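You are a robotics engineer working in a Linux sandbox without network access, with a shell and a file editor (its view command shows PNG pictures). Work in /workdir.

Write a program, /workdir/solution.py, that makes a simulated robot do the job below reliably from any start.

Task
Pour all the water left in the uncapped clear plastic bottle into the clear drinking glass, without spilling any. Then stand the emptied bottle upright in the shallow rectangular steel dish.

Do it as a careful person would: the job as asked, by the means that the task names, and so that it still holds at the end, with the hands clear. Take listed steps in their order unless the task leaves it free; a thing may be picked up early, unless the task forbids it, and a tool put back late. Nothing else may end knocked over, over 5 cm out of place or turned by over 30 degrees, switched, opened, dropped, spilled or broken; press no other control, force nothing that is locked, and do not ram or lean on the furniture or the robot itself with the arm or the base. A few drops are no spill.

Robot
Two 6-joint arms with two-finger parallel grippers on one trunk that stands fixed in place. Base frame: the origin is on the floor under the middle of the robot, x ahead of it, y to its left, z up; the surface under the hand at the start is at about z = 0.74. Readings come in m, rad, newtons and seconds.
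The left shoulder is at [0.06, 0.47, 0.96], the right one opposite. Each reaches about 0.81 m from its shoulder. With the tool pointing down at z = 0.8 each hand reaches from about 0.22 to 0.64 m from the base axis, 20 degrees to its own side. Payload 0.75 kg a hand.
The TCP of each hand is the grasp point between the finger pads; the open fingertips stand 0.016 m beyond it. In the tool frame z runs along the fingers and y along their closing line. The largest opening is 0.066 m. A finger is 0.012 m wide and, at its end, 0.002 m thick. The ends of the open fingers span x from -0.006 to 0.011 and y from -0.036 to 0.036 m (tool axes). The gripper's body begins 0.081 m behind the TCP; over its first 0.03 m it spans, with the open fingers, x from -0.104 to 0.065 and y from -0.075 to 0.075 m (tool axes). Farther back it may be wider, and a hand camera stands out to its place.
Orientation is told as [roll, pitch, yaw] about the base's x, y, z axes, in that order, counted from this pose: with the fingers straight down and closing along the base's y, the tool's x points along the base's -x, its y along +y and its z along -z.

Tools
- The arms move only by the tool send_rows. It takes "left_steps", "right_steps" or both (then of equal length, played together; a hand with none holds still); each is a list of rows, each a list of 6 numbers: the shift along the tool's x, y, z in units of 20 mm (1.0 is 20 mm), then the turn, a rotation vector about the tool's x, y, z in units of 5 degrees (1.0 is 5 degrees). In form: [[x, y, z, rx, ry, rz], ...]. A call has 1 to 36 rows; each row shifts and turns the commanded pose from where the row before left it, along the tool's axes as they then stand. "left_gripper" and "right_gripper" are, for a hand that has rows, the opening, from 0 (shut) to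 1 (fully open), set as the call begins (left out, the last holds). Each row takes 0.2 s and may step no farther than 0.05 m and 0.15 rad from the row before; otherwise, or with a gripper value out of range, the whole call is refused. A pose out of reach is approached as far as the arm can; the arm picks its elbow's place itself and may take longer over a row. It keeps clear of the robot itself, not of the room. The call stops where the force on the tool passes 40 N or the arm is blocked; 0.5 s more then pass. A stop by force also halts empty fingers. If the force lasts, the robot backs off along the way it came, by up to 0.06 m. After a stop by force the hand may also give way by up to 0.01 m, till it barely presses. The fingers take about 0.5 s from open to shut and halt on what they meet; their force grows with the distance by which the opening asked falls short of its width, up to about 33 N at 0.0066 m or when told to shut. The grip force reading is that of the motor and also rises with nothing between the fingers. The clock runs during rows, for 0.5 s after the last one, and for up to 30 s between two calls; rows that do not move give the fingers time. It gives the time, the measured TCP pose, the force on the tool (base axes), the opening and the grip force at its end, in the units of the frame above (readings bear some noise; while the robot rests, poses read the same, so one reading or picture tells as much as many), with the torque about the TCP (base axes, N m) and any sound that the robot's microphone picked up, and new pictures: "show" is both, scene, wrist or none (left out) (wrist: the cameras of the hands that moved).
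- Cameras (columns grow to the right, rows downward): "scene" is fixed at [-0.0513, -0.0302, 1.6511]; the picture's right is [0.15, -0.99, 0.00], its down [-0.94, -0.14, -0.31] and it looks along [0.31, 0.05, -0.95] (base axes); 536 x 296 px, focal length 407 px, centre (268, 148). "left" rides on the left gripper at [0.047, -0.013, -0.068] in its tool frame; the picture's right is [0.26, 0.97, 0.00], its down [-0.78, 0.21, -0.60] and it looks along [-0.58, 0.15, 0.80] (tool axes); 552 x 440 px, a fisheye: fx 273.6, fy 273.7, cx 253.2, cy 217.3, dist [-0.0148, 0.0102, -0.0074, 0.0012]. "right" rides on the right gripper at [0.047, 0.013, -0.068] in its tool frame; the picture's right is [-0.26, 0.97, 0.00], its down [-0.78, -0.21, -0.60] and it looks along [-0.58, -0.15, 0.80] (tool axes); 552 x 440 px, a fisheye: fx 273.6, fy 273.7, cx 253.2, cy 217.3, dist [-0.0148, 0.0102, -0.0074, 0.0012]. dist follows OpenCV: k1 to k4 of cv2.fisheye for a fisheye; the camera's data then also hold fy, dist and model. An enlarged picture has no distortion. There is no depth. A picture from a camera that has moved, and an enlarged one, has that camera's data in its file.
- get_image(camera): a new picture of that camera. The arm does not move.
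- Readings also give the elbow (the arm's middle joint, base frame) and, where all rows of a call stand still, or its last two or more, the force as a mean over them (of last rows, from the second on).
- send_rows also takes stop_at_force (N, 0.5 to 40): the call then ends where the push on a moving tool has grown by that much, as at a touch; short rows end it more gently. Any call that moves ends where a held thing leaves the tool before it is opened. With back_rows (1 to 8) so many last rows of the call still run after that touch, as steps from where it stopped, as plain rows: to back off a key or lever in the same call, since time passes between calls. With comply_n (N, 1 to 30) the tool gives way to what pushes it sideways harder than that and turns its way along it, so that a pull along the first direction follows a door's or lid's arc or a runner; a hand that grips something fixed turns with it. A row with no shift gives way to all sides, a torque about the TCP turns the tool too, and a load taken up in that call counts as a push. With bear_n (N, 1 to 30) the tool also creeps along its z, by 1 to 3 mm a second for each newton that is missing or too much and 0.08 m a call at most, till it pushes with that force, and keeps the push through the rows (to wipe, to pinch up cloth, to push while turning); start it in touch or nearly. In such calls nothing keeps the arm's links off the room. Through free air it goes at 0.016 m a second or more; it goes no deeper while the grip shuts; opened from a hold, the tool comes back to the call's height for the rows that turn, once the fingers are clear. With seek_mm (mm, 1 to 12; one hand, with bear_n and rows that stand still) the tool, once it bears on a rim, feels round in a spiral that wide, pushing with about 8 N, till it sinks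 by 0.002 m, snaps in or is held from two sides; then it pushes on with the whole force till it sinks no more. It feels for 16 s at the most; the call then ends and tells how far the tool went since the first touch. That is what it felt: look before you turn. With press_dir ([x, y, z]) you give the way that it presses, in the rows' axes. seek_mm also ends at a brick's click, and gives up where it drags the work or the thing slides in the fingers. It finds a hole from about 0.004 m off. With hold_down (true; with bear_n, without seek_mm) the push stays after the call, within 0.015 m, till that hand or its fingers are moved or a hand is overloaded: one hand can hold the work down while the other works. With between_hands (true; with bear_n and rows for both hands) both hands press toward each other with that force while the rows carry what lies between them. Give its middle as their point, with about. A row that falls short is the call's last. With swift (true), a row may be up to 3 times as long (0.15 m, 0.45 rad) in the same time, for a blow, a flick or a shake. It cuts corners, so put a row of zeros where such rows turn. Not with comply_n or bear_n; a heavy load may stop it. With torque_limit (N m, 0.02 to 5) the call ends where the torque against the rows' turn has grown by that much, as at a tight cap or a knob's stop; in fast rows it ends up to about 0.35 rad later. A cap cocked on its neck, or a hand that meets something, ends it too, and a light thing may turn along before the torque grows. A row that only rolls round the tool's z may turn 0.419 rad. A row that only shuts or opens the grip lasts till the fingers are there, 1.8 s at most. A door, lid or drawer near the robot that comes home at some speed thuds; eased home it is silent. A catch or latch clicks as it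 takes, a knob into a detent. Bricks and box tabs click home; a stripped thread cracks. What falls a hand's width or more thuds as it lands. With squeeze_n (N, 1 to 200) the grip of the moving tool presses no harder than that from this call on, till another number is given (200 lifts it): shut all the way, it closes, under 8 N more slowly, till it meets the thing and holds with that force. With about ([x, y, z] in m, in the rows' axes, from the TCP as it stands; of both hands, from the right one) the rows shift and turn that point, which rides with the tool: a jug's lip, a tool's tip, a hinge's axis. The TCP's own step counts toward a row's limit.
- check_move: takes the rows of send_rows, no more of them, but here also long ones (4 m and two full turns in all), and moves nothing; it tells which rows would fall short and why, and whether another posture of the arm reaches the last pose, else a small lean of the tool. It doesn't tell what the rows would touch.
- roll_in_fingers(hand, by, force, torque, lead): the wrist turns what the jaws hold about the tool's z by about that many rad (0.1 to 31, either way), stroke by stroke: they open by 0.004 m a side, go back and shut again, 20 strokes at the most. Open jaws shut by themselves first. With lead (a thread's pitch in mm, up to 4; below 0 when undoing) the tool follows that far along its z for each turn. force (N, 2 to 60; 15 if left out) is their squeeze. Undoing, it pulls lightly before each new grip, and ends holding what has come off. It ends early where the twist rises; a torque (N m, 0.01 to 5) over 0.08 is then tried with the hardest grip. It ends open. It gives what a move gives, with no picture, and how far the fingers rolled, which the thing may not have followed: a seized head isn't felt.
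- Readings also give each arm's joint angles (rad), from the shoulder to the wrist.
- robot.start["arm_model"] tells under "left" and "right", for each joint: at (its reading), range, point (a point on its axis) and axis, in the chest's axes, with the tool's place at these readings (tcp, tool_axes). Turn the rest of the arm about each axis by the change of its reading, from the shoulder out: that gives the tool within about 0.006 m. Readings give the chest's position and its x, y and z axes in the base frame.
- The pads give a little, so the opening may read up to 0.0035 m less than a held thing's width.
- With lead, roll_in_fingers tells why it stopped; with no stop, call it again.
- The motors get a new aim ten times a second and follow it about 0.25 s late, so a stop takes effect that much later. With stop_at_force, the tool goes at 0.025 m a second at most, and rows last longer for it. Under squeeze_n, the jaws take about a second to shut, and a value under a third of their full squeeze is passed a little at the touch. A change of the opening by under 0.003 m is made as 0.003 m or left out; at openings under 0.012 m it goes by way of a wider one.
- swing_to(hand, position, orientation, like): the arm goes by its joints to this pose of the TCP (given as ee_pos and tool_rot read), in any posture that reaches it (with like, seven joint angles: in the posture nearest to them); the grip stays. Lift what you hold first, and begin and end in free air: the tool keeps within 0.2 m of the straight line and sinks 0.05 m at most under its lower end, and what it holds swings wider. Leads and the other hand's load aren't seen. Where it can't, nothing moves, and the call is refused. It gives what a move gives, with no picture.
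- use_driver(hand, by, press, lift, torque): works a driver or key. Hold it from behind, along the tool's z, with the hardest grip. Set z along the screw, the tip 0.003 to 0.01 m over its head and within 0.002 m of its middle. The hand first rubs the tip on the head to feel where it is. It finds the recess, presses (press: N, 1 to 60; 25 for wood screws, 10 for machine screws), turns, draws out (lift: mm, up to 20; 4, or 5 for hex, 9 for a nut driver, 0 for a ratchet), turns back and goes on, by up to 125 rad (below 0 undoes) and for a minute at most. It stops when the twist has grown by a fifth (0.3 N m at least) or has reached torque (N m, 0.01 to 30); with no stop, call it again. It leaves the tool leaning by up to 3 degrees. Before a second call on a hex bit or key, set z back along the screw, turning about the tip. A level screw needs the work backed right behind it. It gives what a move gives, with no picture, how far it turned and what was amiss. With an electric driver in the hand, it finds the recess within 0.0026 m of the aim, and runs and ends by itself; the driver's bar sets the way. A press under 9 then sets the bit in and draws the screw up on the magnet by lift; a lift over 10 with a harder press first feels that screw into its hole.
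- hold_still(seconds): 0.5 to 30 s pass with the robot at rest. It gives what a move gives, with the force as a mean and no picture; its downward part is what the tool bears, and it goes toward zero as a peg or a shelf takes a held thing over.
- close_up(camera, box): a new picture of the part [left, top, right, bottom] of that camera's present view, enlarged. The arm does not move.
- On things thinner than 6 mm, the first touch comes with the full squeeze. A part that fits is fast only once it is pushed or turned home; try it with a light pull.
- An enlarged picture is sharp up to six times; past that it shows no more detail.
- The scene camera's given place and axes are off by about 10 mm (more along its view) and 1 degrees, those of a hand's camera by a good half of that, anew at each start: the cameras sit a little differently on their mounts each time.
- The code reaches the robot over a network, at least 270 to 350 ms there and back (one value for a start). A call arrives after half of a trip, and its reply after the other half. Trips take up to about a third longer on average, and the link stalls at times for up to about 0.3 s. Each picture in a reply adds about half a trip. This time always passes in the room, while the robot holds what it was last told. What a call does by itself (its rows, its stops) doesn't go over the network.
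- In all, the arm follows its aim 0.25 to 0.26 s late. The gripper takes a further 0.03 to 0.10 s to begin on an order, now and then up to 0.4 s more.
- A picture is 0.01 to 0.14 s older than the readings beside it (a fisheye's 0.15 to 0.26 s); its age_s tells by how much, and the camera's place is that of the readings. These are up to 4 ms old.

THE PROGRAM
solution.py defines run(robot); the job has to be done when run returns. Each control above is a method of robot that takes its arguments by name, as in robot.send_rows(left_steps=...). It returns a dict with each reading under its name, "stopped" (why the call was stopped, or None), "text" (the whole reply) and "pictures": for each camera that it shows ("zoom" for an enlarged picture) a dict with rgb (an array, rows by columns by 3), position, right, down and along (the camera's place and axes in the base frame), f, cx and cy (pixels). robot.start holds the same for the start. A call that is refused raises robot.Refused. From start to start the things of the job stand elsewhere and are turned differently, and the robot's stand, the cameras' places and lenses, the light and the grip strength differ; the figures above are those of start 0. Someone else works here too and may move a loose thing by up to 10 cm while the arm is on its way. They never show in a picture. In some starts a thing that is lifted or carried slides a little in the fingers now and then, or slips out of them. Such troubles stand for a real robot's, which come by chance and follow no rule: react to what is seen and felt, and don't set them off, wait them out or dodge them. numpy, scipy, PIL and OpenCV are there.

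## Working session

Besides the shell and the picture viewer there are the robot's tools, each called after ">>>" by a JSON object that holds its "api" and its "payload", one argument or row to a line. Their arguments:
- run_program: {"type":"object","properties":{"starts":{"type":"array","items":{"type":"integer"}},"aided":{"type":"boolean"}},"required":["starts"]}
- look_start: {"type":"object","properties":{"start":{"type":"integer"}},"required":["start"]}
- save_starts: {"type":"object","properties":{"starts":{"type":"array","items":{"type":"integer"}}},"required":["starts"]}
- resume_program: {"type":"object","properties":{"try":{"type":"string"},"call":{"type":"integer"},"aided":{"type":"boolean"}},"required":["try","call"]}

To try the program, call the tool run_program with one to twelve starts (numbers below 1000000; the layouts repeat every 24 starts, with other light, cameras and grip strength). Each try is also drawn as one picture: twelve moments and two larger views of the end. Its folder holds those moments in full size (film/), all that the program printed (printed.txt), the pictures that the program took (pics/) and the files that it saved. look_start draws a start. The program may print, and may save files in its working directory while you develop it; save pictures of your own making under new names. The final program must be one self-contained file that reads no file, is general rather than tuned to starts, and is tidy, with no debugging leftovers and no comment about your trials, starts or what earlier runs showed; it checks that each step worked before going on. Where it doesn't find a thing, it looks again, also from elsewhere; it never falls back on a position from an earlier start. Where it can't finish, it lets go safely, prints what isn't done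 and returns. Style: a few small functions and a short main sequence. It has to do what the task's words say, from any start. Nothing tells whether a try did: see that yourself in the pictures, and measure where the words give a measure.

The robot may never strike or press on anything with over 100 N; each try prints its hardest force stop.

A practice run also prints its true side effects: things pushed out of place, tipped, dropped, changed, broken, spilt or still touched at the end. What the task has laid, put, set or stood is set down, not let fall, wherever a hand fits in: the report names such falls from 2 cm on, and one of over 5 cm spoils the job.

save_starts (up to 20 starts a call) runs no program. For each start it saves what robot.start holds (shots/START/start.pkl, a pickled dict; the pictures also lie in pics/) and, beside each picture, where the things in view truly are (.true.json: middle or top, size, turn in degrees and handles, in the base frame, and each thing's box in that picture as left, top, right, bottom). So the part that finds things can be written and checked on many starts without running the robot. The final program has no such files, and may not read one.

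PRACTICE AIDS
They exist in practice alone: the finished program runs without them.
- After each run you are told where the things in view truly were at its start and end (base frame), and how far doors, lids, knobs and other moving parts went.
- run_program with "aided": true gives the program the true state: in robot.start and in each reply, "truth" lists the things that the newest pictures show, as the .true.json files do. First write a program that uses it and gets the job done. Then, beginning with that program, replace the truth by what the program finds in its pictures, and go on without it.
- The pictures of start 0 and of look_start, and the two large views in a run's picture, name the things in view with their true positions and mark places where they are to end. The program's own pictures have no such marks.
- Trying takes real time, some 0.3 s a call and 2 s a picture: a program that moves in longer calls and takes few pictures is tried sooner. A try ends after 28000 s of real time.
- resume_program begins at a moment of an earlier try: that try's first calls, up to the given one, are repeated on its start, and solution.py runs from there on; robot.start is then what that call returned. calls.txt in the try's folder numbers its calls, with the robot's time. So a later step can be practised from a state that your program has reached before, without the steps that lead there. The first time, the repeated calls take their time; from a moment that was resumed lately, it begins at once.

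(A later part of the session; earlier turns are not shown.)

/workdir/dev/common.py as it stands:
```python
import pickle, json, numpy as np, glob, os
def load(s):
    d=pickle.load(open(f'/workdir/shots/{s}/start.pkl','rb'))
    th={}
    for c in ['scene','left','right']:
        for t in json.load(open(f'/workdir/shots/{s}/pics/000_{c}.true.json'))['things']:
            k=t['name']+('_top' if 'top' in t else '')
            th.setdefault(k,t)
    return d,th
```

View /workdir/dev/m0.png

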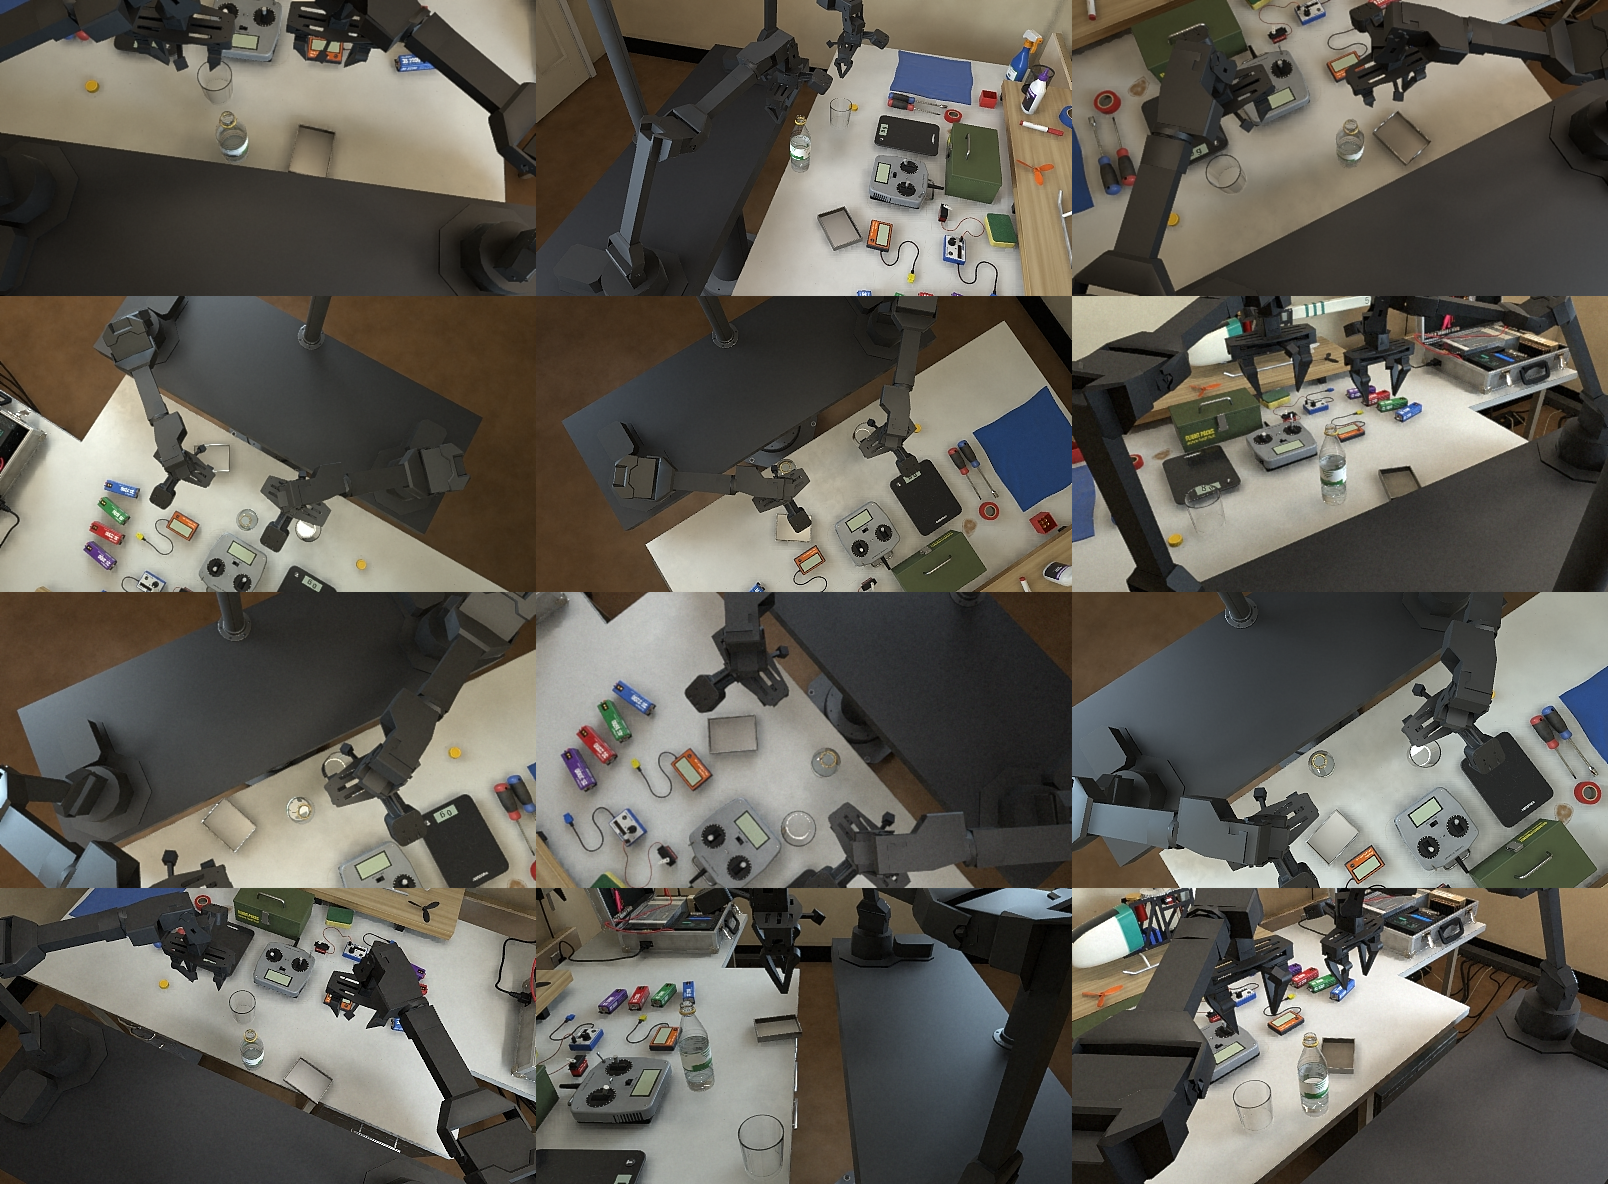

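View /workdir/dev/m12.png

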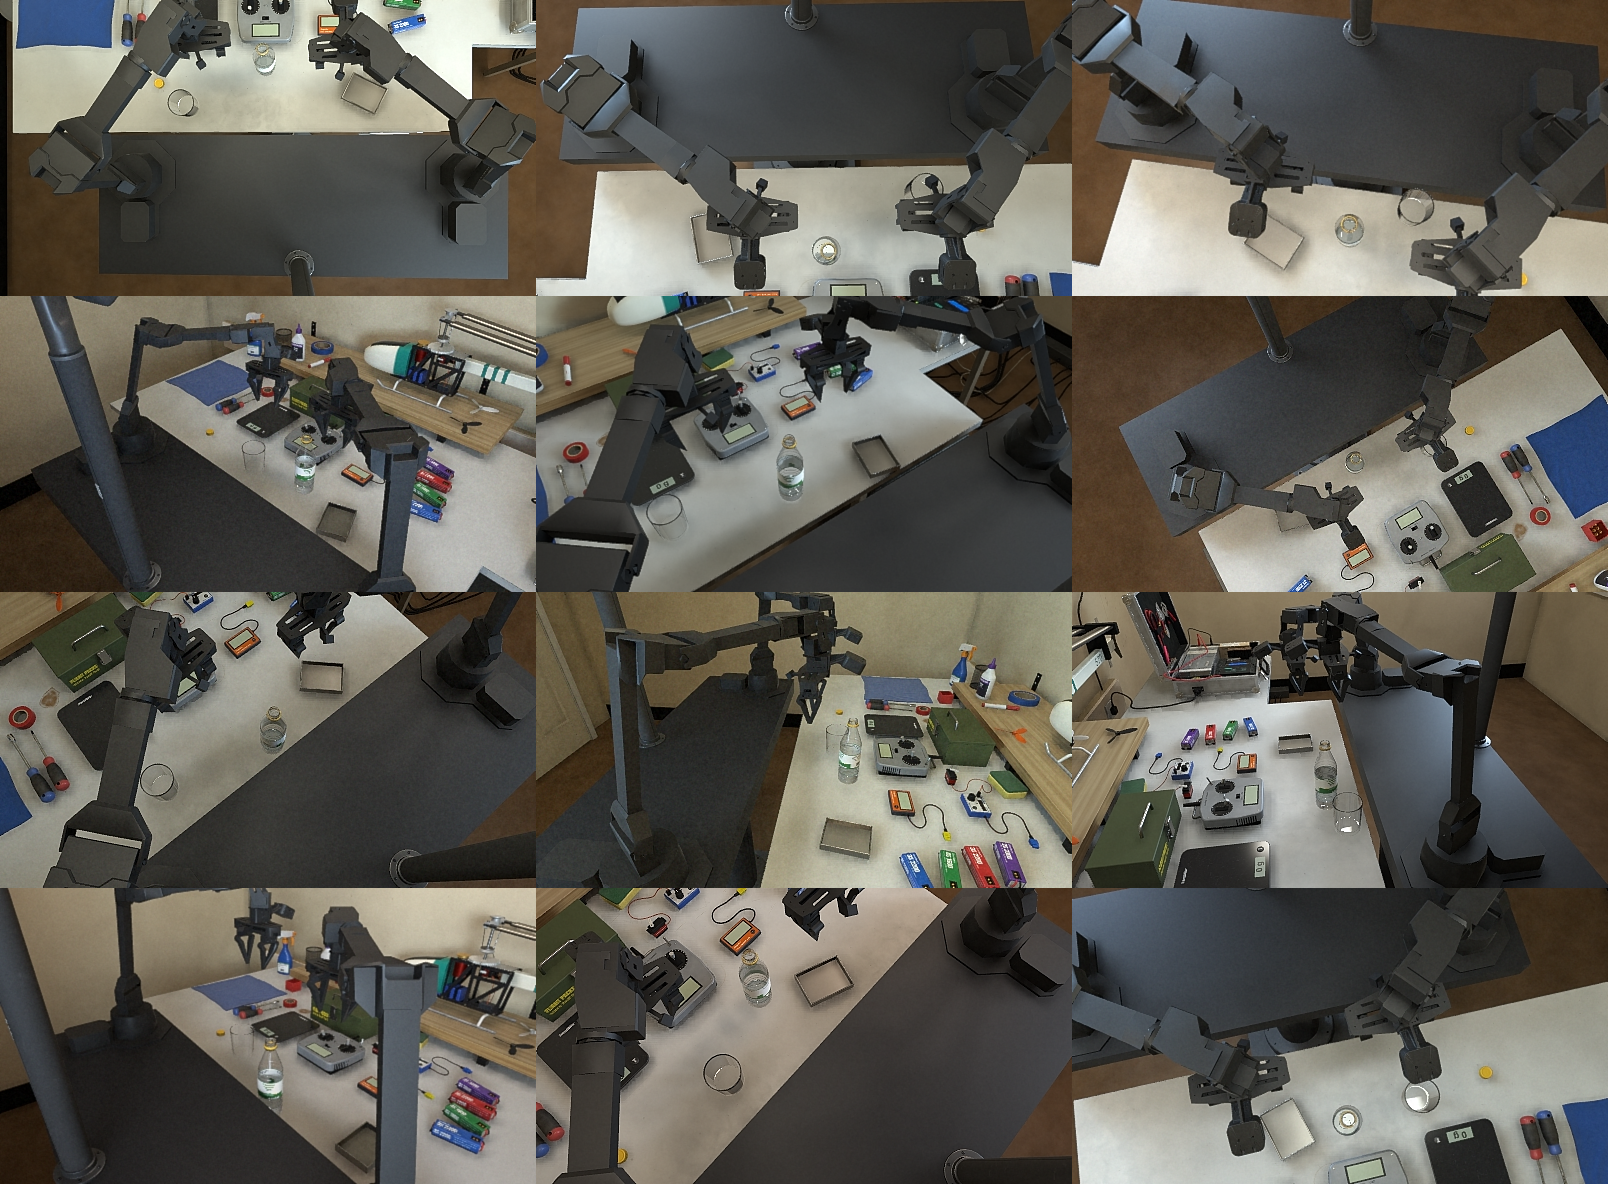

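```bash
cd /workdir/dev && python3 -c "
from common import *
from PIL import Image
W=Image.new('RGB',(552*4,440*3))
for i in range(6):
    d,_=load(i+1)
    W.paste(Image.fromarray(d['pictures']['left']['rgb']),(552*((2*i)%4),440*(i//2)))
    W.paste(Image.fromarray(d['pictures']['right']['rgb']),(552*((2*i+1)%4),440*(i//2)))
W.resize((1656,990)).save('w.png')
np.set_printoptions(precision=3,suppress=True)
for s in range(40):
    d,th=load(s); p=d['pictures']; 
    print(s,p['scene']['position'],p['scene']['along'],p['scene']['f'],p['scene']['rgb'].shape, p['left']['f'],p['left']['cx'],p['left']['cy'],p['left']['rgb'].shape,p['right']['f'], d['arm_model']['left']['point'][1], d['left_width'])
d,th=load(3)
for k,t in th.items(): print(k,t.get('centre'),t.get('size'),t.get('foot_top_z'))
"
```

```text
0 [-0.051 -0.03   1.651] [ 0.311  0.046 -0.949] 406.6 (296, 536, 3) 273.6 253.2 217.3 (440, 552, 3) 273.6 [0.06, 0.47, 0.0] 0.066
1 [ 0.545 -0.805  1.734] [-0.203  0.701 -0.683] 406.6 (296, 536, 3) 273.6 253.2 217.3 (440, 552, 3) 273.6 [0.06, 0.47, 0.0] 0.0659
2 [0.017 0.21  1.717] [ 0.298 -0.153 -0.942] 406.6 (296, 536, 3) 273.6 253.2 217.3 (440, 552, 3) 273.6 [0.06, 0.47, 0.0] 0.066
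3 [0.359 0.158 2.085] [-0.146 -0.082 -0.986] 406.6 (296, 536, 3) 273.6 253.2 217.3 (440, 552, 3) 273.6 [0.06, 0.47, 0.0] 0.0659
4 [ 0.364 -0.074  2.149] [-0.1    0.063 -0.993] 406.6 (296, 536, 3) 273.6 253.2 217.3 (440, 552, 3) 273.6 [0.06, 0.47, 0.0] 0.0659
5 [-0.335  0.416  1.412] [ 0.723 -0.423 -0.546] 406.6 (296, 536, 3) 273.6 253.2 217.3 (440, 552, 3) 273.6 [0.06, 0.47, 0.0] 0.066
6 [ 0.241 -0.111  1.741] [-0.147  0.071 -0.987] 362.8 (296, 536, 3) 273.6 253.2 217.3 (440, 552, 3) 273.6 [0.06, 0.47, 0.0] 0.066
7 [0.402 0.1   1.763] [-0.082 -0.099 -0.992] 406.6 (296, 536, 3) 273.6 253.2 217.3 (440, 552, 3) 273.6 [0.06, 0.47, 0.0] 0.066
8 [ 0.321 -0.05   1.781] [-0.091  0.068 -0.994] 367.9 (296, 536, 3) 273.6 253.2 217.3 (440, 552, 3) 273.6 [0.06, 0.47, 0.0] 0.0661
9 [ 0.003 -0.135  1.658] [ 0.363  0.157 -0.919] 315.1 (296, 536, 3) 273.6 253.2 217.3 (440, 552, 3) 273.6 [0.06, 0.47, 0.0] 0.0659
10 [0.266 0.733 1.365] [ 0.005 -0.815 -0.58 ] 400.2 (296, 536, 3) 273.6 253.2 217.3 (440, 552, 3) 273.6 [0.06, 0.47, 0.0] 0.0659
11 [-0.136  0.45   1.459] [ 0.53  -0.547 -0.647] 406.6 (296, 536, 3) 273.6 253.2 217.3 (440, 552, 3) 273.6 [0.06, 0.47, 0.0] 0.0659
12 [0.145 0.055 1.818] [-0.003  0.035 -0.999] 335.5 (296, 536, 3) 273.6 253.2 217.3 (440, 552, 3) 273.6 [0.06, 0.47, 0.0] 0.0661
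13 [0.408 0.001 1.812] [-0.242  0.006 -0.97 ] 406.6 (296, 536, 3) 273.6 253.2 217.3 (440, 552, 3) 273.6 [0.06, 0.47, 0.0] 0.0659
14 [0.395 0.052 1.746] [-0.293 -0.045 -0.955] 406.6 (296, 536, 3) 273.6 253.2 217.3 (440, 552, 3) 273.6 [0.06, 0.47, 0.0] 0.0659
15 [-0.403 -0.631  1.661] [ 0.568  0.564 -0.599] 406.6 (296, 536, 3) 273.6 253.2 217.3 (440, 552, 3) 273.6 [0.06, 0.47, 0.0] 0.066
16 [-0.163  0.358  1.637] [ 0.529 -0.347 -0.774] 406.6 (296, 536, 3) 273.6 253.2 217.3 (440, 552, 3) 273.6 [0.06, 0.47, 0.0] 0.066
17 [ 0.355 -0.052  2.158] [-0.121  0.069 -0.99 ] 406.6 (296, 536, 3) 273.6 253.2 217.3 (440, 552, 3) 273.6 [0.06, 0.47, 0.0] 0.0661
18 [-0.033  0.261  1.775] [ 0.259 -0.213 -0.942] 406.6 (296, 536, 3) 273.6 253.2 217.3 (440, 552, 3) 273.6 [0.06, 0.47, 0.0] 0.0659
19 [ 0.379 -0.755  1.352] [-0.095  0.839 -0.536] 304.0 (296, 536, 3) 273.6 253.2 217.3 (440, 552, 3) 273.6 [0.06, 0.47, 0.0] 0.0661
20 [0.379 1.03  1.544] [-0.134 -0.841 -0.525] 406.6 (296, 536, 3) 273.6 253.2 217.3 (440, 552, 3) 273.6 [0.06, 0.47, 0.0] 0.066
21 [-0.231 -0.594  1.385] [ 0.526  0.697 -0.488] 362.8 (296, 536, 3) 273.6 253.2 217.3 (440, 552, 3) 273.6 [0.06, 0.47, 0.0] 0.0659
22 [0.047 0.204 1.678] [ 0.205 -0.231 -0.951] 406.6 (296, 536, 3) 273.6 253.2 217.3 (440, 552, 3) 273.6 [0.06, 0.47, 0.0] 0.066
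23 [0.469 0.063 1.728] [-0.207  0.048 -0.977] 406.6 (296, 536, 3) 273.6 253.2 217.3 (440, 552, 3) 273.6 [0.06, 0.47, 0.0] 0.0661
24 [0.236 0.125 1.697] [-0.092 -0.132 -0.987] 346.0 (296, 536, 3) 273.6 253.2 217.3 (440, 552, 3) 273.6 [0.06, 0.47, 0.0] 0.066
25 [ 0.329 -0.643  1.927] [-0.052  0.571 -0.819] 406.6 (296, 536, 3) 273.6 253.2 217.3 (440, 552, 3) 273.6 [0.06, 0.47, 0.0] 0.066
26 [0.104 0.199 1.738] [ 0.148 -0.114 -0.982] 406.6 (296, 536, 3) 273.6 253.2 217.3 (440, 552, 3) 273.6 [0.06, 0.47, 0.0] 0.0661
27 [0.018 0.195 1.704] [ 0.283 -0.164 -0.945] 406.6 (296, 536, 3) 273.6 253.2 217.3 (440, 552, 3) 273.6 [0.06, 0.47, 0.0] 0.066
28 [ 0.334 -0.144  2.143] [-0.091  0.123 -0.988] 406.6 (296, 536, 3) 273.6 253.2 217.3 (440, 552, 3) 273.6 [0.06, 0.47, 0.0] 0.0659
29 [0.446 0.729 1.452] [-0.226 -0.667 -0.71 ] 387.3 (296, 536, 3) 273.6 253.2 217.3 (440, 552, 3) 273.6 [0.06, 0.47, 0.0] 0.066
30 [ 0.101 -0.05   1.741] [ 0.099 -0.023 -0.995] 367.5 (296, 536, 3) 273.6 253.2 217.3 (440, 552, 3) 273.6 [0.06, 0.47, 0.0] 0.066
31 [0.352 0.081 1.758] [-0.084 -0.031 -0.996] 361.2 (296, 536, 3) 273.6 253.2 217.3 (440, 552, 3) 273.6 [0.06, 0.47, 0.0] 0.066
32 [0.264 0.236 1.758] [-0.036 -0.237 -0.971] 406.6 (296, 536, 3) 273.6 253.2 217.3 (440, 552, 3) 273.6 [0.06, 0.47, 0.0] 0.0659
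33 [ 0.447 -0.204  2.022] [-0.185  0.168 -0.968] 406.6 (296, 536, 3) 273.6 253.2 217.3 (440, 552, 3) 273.6 [0.06, 0.47, 0.0] 0.0659
34 [0.326 0.707 1.41 ] [ 0.073 -0.754 -0.653] 406.6 (296, 536, 3) 273.6 253.2 217.3 (440, 552, 3) 273.6 [0.06, 0.47, 0.0] 0.066
35 [-0.416  1.077  1.817] [ 0.464 -0.685 -0.561] 406.6 (296, 536, 3) 273.6 253.2 217.3 (440, 552, 3) 273.6 [0.06, 0.47, 0.0] 0.066
36 [0.437 0.031 1.8  ] [-0.269 -0.    -0.963] 406.6 (296, 536, 3) 273.6 253.2 217.3 (440, 552, 3) 273.6 [0.06, 0.47, 0.0] 0.0661
37 [ 0.264 -0.213  1.797] [-0.033  0.276 -0.961] 307.6 (296, 536, 3) 273.6 253.2 217.3 (440, 552, 3) 273.6 [0.06, 0.47, 0.0] 0.0659
38 [-0.094  0.064  1.719] [ 0.324 -0.05  -0.945] 406.6 (296, 536, 3) 273.6 253.2 217.3 (440, 552, 3) 273.6 [0.06, 0.47, 0.0] 0.0659
39 [ 0.482 -0.794  1.746] [-0.184  0.675 -0.714] 406.6 (296, 536, 3) 273.6 253.2 217.3 (440, 552, 3) 273.6 [0.06, 0.47, 0.0] 0.0661
water bottle [0.405, 0.115, 0.846] [0.064, 0.064, 0.213] [0.74, 0.953]
tumbler [0.337, 0.29, 0.786] [0.08, 0.078, 0.092] [0.74, 0.832]
steel parts dish_top None [0.11, 0.08] None
steel parts dish [0.295, -0.092, 0.75] [0.12, 0.09, 0.02] [0.74, 0.76]
checker step key [0.512, -0.088, 0.759] None None
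cell checker [0.53, -0.06, 0.749] [0.09, 0.062, 0.019] [0.74, 0.759]
elevator stick [0.582, 0.103, 0.81] None None
checker lead [0.599, -0.1, 0.743] None None
aileron gimbal [0.582, 0.103, 0.777] None None
three-cell battery pack [0.528, -0.296, 0.754] [0.114, 0.034, 0.029] [0.74, 0.769]
radio transmitter [0.584, 0.15, 0.768] [0.18, 0.223, 0.055] [0.74, 0.795]
checker plug [0.629, -0.156, 0.745] [0.016, 0.009, 0.029] [0.74, 0.749]
four-cell battery pack [0.6, -0.281, 0.754] [0.114, 0.034, 0.029] [0.74, 0.769]
kitchen scale tare button [0.479, 0.335, 0.759] None None
rudder gimbal [0.582, 0.197, 0.777] None None
```

View /workdir/dev/w.png

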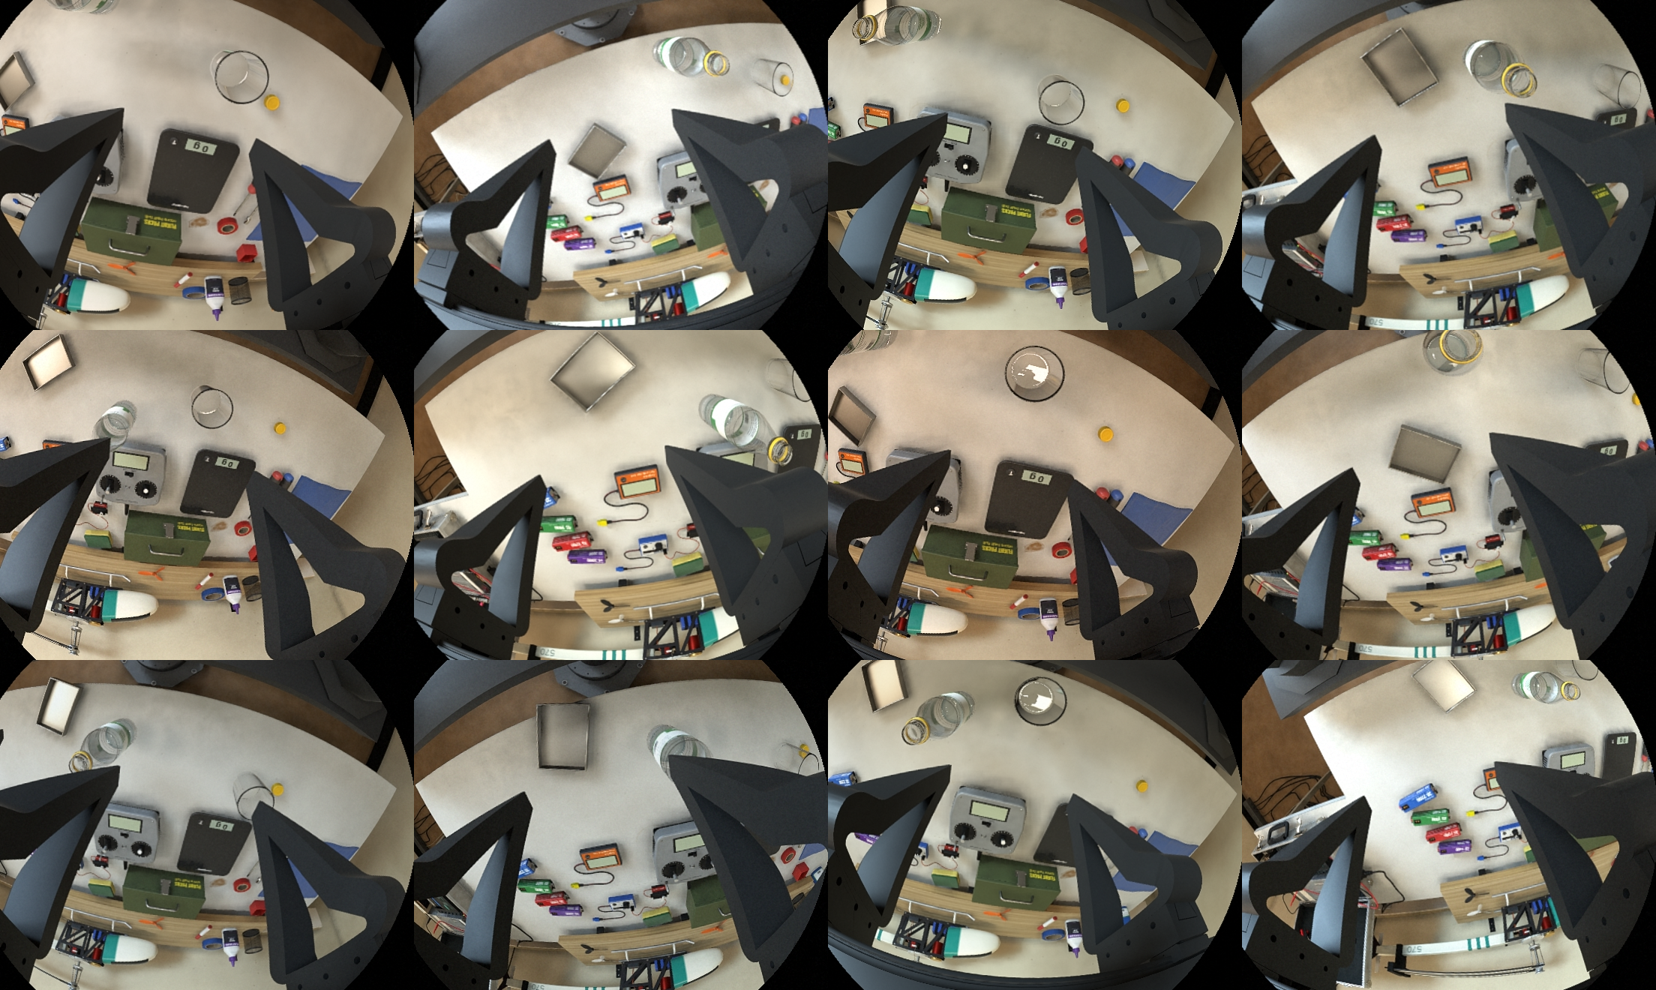

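```bash
cd /workdir && cat > solution.py <<'EOF'
import numpy as np, pickle
def run(robot):
    print([m for m in dir(robot) if not m.startswith('_')])
    tr=robot.start['truth']
    print(type(tr))
    things=tr['things'] if isinstance(tr,dict) and 'things' in tr else tr
    print(things)
    p=robot.start['pictures']['scene']
    for name,half in (('water bottle',0.13),('tumbler',0.08),('steel parts dish',0.08)):
        t=[t for t in things if t['name']==name and 'centre' in t][0]
        v=np.array(t['centre'])-p['position']
        z=v@p['along']; u=p['cx']+p['f']*(v@p['right'])/z; w=p['cy']+p['f']*(v@p['down'])/z
        h=half*p['f']/z
        r=robot.close_up(camera='scene',box=[int(max(0,u-h)),int(max(0,w-h)),int(min(535,u+h)),int(min(295,w+h))])
        print(r['text'], {k:(v.shape if k=='rgb' else v) for k,v in r['pictures']['zoom'].items()})
    r=robot.close_up(camera='left',box=[176,20,376,220])
    print(r['text'], {k:(v.shape if k=='rgb' else v) for k,v in r['pictures']['zoom'].items()})
    r=robot.close_up(camera='left',box=[0,0,552,440])
    print(r['text'], {k:(v.shape if k=='rgb' else v) for k,v in r['pictures']['zoom'].items()})
    r=robot.get_image(camera='left')
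    print(r['text'], r.keys())
    for i in range(3):
        r=robot.send_rows(left_steps=[[0,0,0,0,0,0]]*2)
        print(r['text'])
    r=robot.send_rows(left_steps=[[0,0,-1,0,0,0]]*2)
    print(r['text'])
    r=robot.send_rows(left_steps=[[0,0,0,0,0,0]]*2)
    print(r['text'])
    r=robot.send_rows(left_steps=[[0,0,1,0,0,0]]*2)
    print(r['text'])
    r=robot.check_move(left_steps=[[0,0,0,0,-18,0],[0,0,30,0,0,0]])
    print(r)
EOF
```

```text
(no output)
```

>>> {"api": "run_program", "payload": {
  "starts": [19],
  "aided": true
}}

```text
start 19: the program ran to its end; ended at 12 s after 13 calls; force stops 0; side effects: none; picture: runs/003_start19/film.png
truly, at the start (base frame, m): water bottle middle [0.432, -0.005, 0.846], turned -64.0 degrees; tumbler middle [0.392, 0.144, 0.786], turned 124.0 degrees; steel parts dish top [0.426, -0.25, 0.742], turned 172.0 degrees; steel parts dish middle [0.426, -0.25, 0.75], turned 172.0 degrees; throttle stick middle [0.618, 0.147, 0.806], turned to -26.0 degrees (shut -26.0, open 26.0); kitchen scale tare button middle [0.529, 0.285, 0.759], slid to -0.0 (shut 0.0, open 0.002); cell checker middle [0.58, -0.11, 0.749], turned -90.0 degrees; elevator stick middle [0.632, 0.053, 0.81], turned to 0.0 degrees (shut 0.0, open 26.0); radio transmitter middle [0.634, 0.1, 0.768], turned -90.0 degrees; rudder gimbal middle [0.632, 0.147, 0.777], turned to 0.0 degrees (shut 0.0, open 26.0); aileron gimbal middle [0.632, 0.053, 0.777], turned to 0.0 degrees (shut 0.0, open 26.0); lid middle [0.4, 0.45, 0.746], turned -90.0 degrees; three-cell battery pack middle [0.578, -0.345, 0.754], turned -76.0 degrees; checker lead middle [0.649, -0.15, 0.743]; kitchen scale middle [0.615, 0.34, 0.749], turned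 -90.0 degrees
truly, at the end (base frame, m): water bottle middle [0.432, -0.005, 0.846], turned -64.0 degrees; tumbler middle [0.392, 0.144, 0.786], turned 124.0 degrees; steel parts dish top [0.426, -0.25, 0.742], turned 172.0 degrees; steel parts dish middle [0.426, -0.25, 0.75], turned 172.0 degrees; throttle stick middle [0.618, 0.147, 0.806], turned to -26.0 degrees (shut -26.0, open 26.0); kitchen scale tare button middle [0.529, 0.285, 0.759], slid to -0.0 (shut 0.0, open 0.002); cell checker middle [0.58, -0.11, 0.749], turned -90.0 degrees; elevator stick middle [0.632, 0.053, 0.81], turned to 0.0 degrees (shut 0.0, open 26.0); radio transmitter middle [0.634, 0.1, 0.768], turned -90.0 degrees; rudder gimbal middle [0.632, 0.147, 0.777], turned to 0.0 degrees (shut 0.0, open 26.0); aileron gimbal middle [0.632, 0.053, 0.777], turned to 0.0 degrees (shut 0.0, open 26.0); lid middle [0.4, 0.45, 0.746], turned -90.0 degrees; three-cell battery pack middle [0.578, -0.345, 0.754], turned -76.0 degrees; checker lead middle [0.649, -0.15, 0.743]; kitchen scale middle [0.615, 0.34, 0.749], turned -90.0 degrees
truly, parts that move: throttle stick turns from -26 (shut) to 26 (open) degrees: -26 at the start, -26 to -26 on the way, -26 at the end; kitchen scale tare button slides from 0 (shut) to 2 (open) mm: -0 at the start, -0 to -0 on the way, -0 at the end; elevator stick turns from 0 (shut) to 26 (open) degrees: 0 at the start, 0 to 0 on the way, 0 at the end; rudder gimbal turns from 0 (shut) to 26 (open) degrees: 0 at the start, 0 to 0 on the way, 0 at the end; aileron gimbal turns from 0 (shut) to 26 (open) degrees: 0 at the start, 0 to 0 on the way, 0 at the end; transmitter power switch slides from 0 (shut) to 10 (open) mm: 0 at the start, 0 to 0 on the way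, 0 at the end; motor hold switch turns from -18 (shut) to 18 (open) degrees: 18 at the start, 18 to 18 on the way, 18 at the end; checker step key slides from 0 (shut) to 2 (open) mm: -0 at the start, -0 to -0 on the way, -0 at the end
e from here)', 'truth': [{'name': 'water bottle', 'centre': [0.432, -0.005, 0.846], 'size': [0.064, 0.064, 0.213], 'yaw': -64.0, 'tilt': 0, 'foot_top_z': [0.74, 0.953]}, {'name': 'tumbler', 'centre': [0.392, 0.144, 0.786], 'size': [0.08, 0.078, 0.092], 'yaw': 124.0, 'tilt': 0, 'foot_top_z': [0.74, 0.832]}, {'name': 'steel parts dish', 'top': [0.426, -0.25, 0.742], 'size': [0.11, 0.08], 'yaw': 172.0}, {'name': 'steel parts dish', 'centre': [0.426, -0.25, 0.75], 'size': [0.12, 0.09, 0.02], 'yaw': 172.0, 'tilt': 0, 'foot_top_z': [0.74, 0.76]}, {'name': 'throttle stick', 'centre': [0.618, 0.147, 0.806], 'handles': [[0.617, 0.147, 0.809]], 'moves': 'turns', 'axis': [0.0, 1.0, 0.0], 'pivot': [0.632, 0.147, 0.777], 'now': -26.0, 'shut_open': [-26.0, 26.0]}, {'name': 'kitchen scale tare button', 'centre': [0.529, 0.285, 0.759], 'handles': [[0.529, 0.285, 0.761]], 'moves': 'slides', 'axis': [0.0, 0.0, -1.0], 'now': -0.0, 'shut_open': [0.0, 0.002]}, {'name': 'cell checker', 'centre': [0.58, -0.11, 0.749], 'size': [0.09, 0.062, 0.019], 'yaw': -90.0, 'tilt': 0, 'foot_top_z': [0.74, 0.759]}, {'name': 'elevator stick', 'centre': [0.632, 0.053, 0.81], 'handles': [[0.632, 0.053, 0.812]], 'moves': 'turns', 'axis': [0.0, 1.0, 0.0], 'pivot': [0.632, 0.053, 0.777], 'now': 0.0, 'shut_open': [0.0, 26.0]}, {'name': 'radio transmitter', 'centre': [0.634, 0.1, 0.768], 'size': [0.18, 0.223, 0.055], 'yaw': -90.0, 'tilt': 0, 'foot_top_z': [0.74, 0.795]}, {'name': 'rudder gimbal', 'centre': [0.632, 0.147, 0.777], 'handles': [[0.632, 0.147, 0.811]], 'moves': 'turns',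 'axis': [1.0, 0.0, 0.0], 'pivot': [0.632, 0.147, 0.777], 'now': 0.0, 'shut_open': [0.0, 26.0]}, {'name': 'aileron gimbal', 'centre': [0.632, 0.053, 0.777], 'handles': [[0.632, 0.053, 0.811]], 'moves': 'turns', 'axis': [1.0, 0.0, 0.0], 'pivot': [0.632, 0.053, 0.777], 'now': 0.0, 'shut_open': [0.0, 26.0]}, {'name': 'lid', 'centre': [0.4, 0.45, 0.746], 'size': [0.032, 0.032, 0.013], 'yaw': -90.0, 'tilt': 0, 'foot_top_z': [0.74, 0.753]}, {'name': 'three-cell battery pack', 'centre': [0.578, -0.345, 0.754], 'size': [0.114, 0.034, 0.029], 'yaw': -76.0, 'tilt': 0, 'foot_top_z': [0.74, 0.769]}, {'name': 'checker lead', 'centre': [0.649, -0.15, 0.743], 'corners': [[0.681, -0.192, 0.745], [0.684, -0.109, 0.742], [0.592, -0.156, 0.75], [0.602, -0.186, 0.746]], 'top_z': 0.751}, {'name': 'kitchen scale', 'centre': [0.615, 0.34, 0.749], 'size': [0.17, 0.22, 0.018], 'yaw': -90.0, 'tilt': 0, 'foot_top_z': [0.74, 0.758]}], 'pictures': {}}
```

```bash
cd /workdir/runs/003_start19 && ls . pics film && cat calls.txt && grep -v "^\[{'name" printed.txt | cut -c1-900 | grep -v "^right_\|^chest" | head -130
```

```text
.:
calls.txt
film
film.png
pics
printed.txt
solution.py

film:
00_0s.png
01_0s.png
02_6s.png
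03_6s.png
04_6s.png
05_6s.png
06_11s.png
07_11s.png
08_11s.png
09_11s.png
10_12s.png
11_12s.png

pics:
000_left.json
000_left.png
000_right.json
000_right.png
000_scene.json
000_scene.png
001_zoom.json
001_zoom.png
002_zoom.json
002_zoom.png
003_zoom.json
003_zoom.png
004_zoom.json
004_zoom.png
005_zoom.json
005_zoom.png
006_left.json
006_left.png
1 0.2 s close_up
2 0.8 s close_up
3 1.3 s close_up
4 2.0 s close_up
5 2.5 s close_up
6 3.0 s get_image
7 4.5 s send_rows
8 5.8 s send_rows
9 7.0 s send_rows
10 8.4 s send_rows
11 9.7 s send_rows
12 10.9 s send_rows
13 11.3 s check_move
['Refused', 'start']
<class 'list'>
3.36 times; it has an f, cx and cy of its own {'position': array([ 0.3787, -0.7547,  1.3524]), 'right': array([0.9937, 0.1125, 0.    ]), 'down': array([ 0.0602, -0.5322, -0.8444]), 'along': array([-0.095 ,  0.8391, -0.5356]), 'f': 1022.5, 'cx': 113.3, 'cy': 114.4, 'age_s': 0.114, 'rgb': (296, 536, 3)}
6.43 times; it has an f, cx and cy of its own {'position': array([ 0.3787, -0.7547,  1.3524]), 'right': array([0.9937, 0.1125, 0.    ]), 'down': array([ 0.0602, -0.5322, -0.8444]), 'along': array([-0.095 ,  0.8391, -0.5356]), 'f': 1956.1, 'cx': 62.1, 'cy': 148.0, 'age_s': 0.122, 'rgb': (296, 536, 3)}
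4.48 times; it has an f, cx and cy of its own {'position': array([ 0.3787, -0.7547,  1.3524]), 'right': array([0.9937, 0.1125, 0.    ]), 'down': array([ 0.0602, -0.5322, -0.8444]), 'along': array([-0.095 ,  0.8391, -0.5356]), 'f': 1363.3, 'cx': 79.6, 'cy': -296.0, 'age_s': 0.126, 'rgb': (296, 536, 3)}
2.04 times; it has an f, cx and cy of its own {'position': array([0.279 , 0.1222, 1.1047]), 'right': array([-0.2557,  0.9667,  0.0109]), 'down': array([0.7802, 0.1997, 0.5928]), 'along': array([ 0.5708,  0.1601, -0.8053]), 'f': 558.4, 'cx': 206.3, 'cy': 546.0, 'age_s': 0.246, 'rgb': (552, 552, 3)}
0.47 times; it has an f, cx and cy of its own {'position': array([0.279 , 0.1222, 1.1048]), 'right': array([-0.2557,  0.9667,  0.0108]), 'down': array([0.7802, 0.1997, 0.5928]), 'along': array([ 0.5708,  0.16  , -0.8053]), 'f': 128.7, 'cx': 275.8, 'cy': 275.8, 'age_s': 0.243, 'rgb': (552, 552, 3)}
taken dict_keys(['stopped', 'text', 'taken', 'truth', 'pictures'])
time_s: 4.5
left_ee_pos: [0.3273, 0.1358, 1.0384]
left_tool_rot: [0.009, 0.009, 0.0]
left_ft_force: [-1.1, 1.1, -0.2]
left_mean force: [-0.73, 0.65, -0.32]
left_wrist_torque: [0.05, -0.11, 0.0]
left_width: 0.0661
left_gripper_force: 0.0
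left_joint angles: [0.895, 0.244, 0.0, 1.323, 0.002, 1.587, 0.895]
left_elbow: [0.141, 0.3681, 1.237]
left joints allow a turn about the tool's z of: [3.84, -2.094]
time_s: 5.8
left_ee_pos: [0.3273, 0.1358, 1.0384]
left_tool_rot: [0.009, 0.009, 0.0]
left_ft_force: [-0.1, 1.6, 0.7]
left_mean force: [-0.53, 0.7, -0.5]
left_wrist_torque: [0.03, -0.08, 0.04]
left_width: 0.0661
left_gripper_force: 0.0
left_joint angles: [0.895, 0.244, 0.0, 1.323, 0.002, 1.587, 0.895]
left_elbow: [0.141, 0.3681, 1.237]
left joints allow a turn about the tool's z of: [3.84, -2.094]
time_s: 7.0
left_ee_pos: [0.3273, 0.1358, 1.0384]
left_tool_rot: [0.009, 0.009, 0.0]
left_ft_force: [-0.9, -0.6, -0.4]
left_mean force: [-0.74, 0.78, -0.72]
left_wrist_torque: [0.03, -0.07, 0.02]
left_width: 0.0661
left_gripper_force: 0.0
left_joint angles: [0.895, 0.244, 0.0, 1.323, 0.002, 1.587, 0.895]
left_elbow: [0.141, 0.3681, 1.237]
left joints allow a turn about the tool's z of: [3.84, -2.094]
time_s: 8.4
left_ee_pos: [0.3262, 0.1378, 1.0802]
left_tool_rot: [0.004, 0.005, 0.002]
left_ft_force: [-11.4, 14.4, -10.8]
left_wrist_torque: [-0.18, -0.21, 0.02]
left_width: 0.0661
left_gripper_force: 0.1
left_joint angles: [0.895, 0.244, 0.0, 1.183, 0.002, 1.721, 0.895]
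left_elbow: [0.1408, 0.369, 1.2371]
left joints allow a turn about the tool's z of: [3.84, -2.094]
time_s: 9.7
left_ee_pos: [0.3262, 0.1375, 1.0808]
left_tool_rot: [0.004, 0.005, 0.002]
left_ft_force: [-11.5, 14.3, -10.4]
left_mean force: [-11.86, 15.33, -10.72]
left_wrist_torque: [-0.22, -0.28, 0.01]
left_width: 0.0661
left_gripper_force: 0.2
left_joint angles: [0.895, 0.244, 0.0, 1.178, 0.002, 1.724, 0.895]
left_elbow: [0.142, 0.368, 1.237]
left joints allow a turn about the tool's z of: [3.84, -2.094]
time_s: 10.9
left_ee_pos: [0.3277, 0.1353, 1.0403]
left_tool_rot: [0.009, 0.009, 0.0]
left_ft_force: [6.1, -7.7, 6.4]
left_wrist_torque: [0.28, 0.12, -0.03]
left_width: 0.0661
left_gripper_force: 0.0
left_joint angles: [0.895, 0.246, 0.0, 1.311, 0.002, 1.595, 0.895]
left_elbow: [0.1421, 0.368, 1.2361]
left joints allow a turn about the tool's z of: [3.84, -2.094]
{'stopped': None, 'text': 'left hand would fall short: row 2 (row 2: joint 2 at its end (1 is at the shoulder); short by 0.169 m and 0.0 rad; no clear posture reaches the last pose from here)', 'left hand would fall short': 'row 2 (row 2: joint 2 at its end (1 is at the shoulder); short by 0.169 m and 0.0 rad; no clear posture reaches the last pose from here)', 'truth': [{'name': 'water bottle', 'centre': [0.432, -0.005, 0.846], 'size': [0.064, 0.064, 0.213], 'yaw': -64.0, 'tilt': 0, 'foot_top_z': [0.74, 0.953]}, {'name': 'tumbler', 'centre': [0.392, 0.144, 0.786], 'size': [0.08, 0.078, 0.092], 'yaw': 124.0, 'tilt': 0, 'foot_top_z': [0.74, 0.832]}, {'name': 'steel parts dish', 'top': [0.426, -0.25, 0.742], 'size': [0.11, 0.08], 'yaw': 172.0}, {'name': 'steel parts dish', 'centre': [0.426, -0.25, 0.75], 'size': [0.12, 0.09, 0.02], 'yaw': 172.0, 'tilt': 0, 'foot_top_z': [0.74, 0.76]}, {'na
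```

```bash
cd /workdir/runs/003_start19/pics && python3 -c "
from PIL import Image
W=Image.new('RGB',(1640,900))
W.paste(Image.open('001_zoom.png').crop((130,0,400,296)).resize((810,888),Image.LANCZOS),(0,0))
W.paste(Image.open('002_zoom.png').crop((130,0,400,296)),(810,0))
W.paste(Image.open('003_zoom.png'),(1090,0))
W.paste(Image.open('004_zoom.png'),(810,300))
W.paste(Image.open('005_zoom.png').resize((276,276)),(1364,300))
W.save('/workdir/dev/w.png')"
```

```text
(no output)
```

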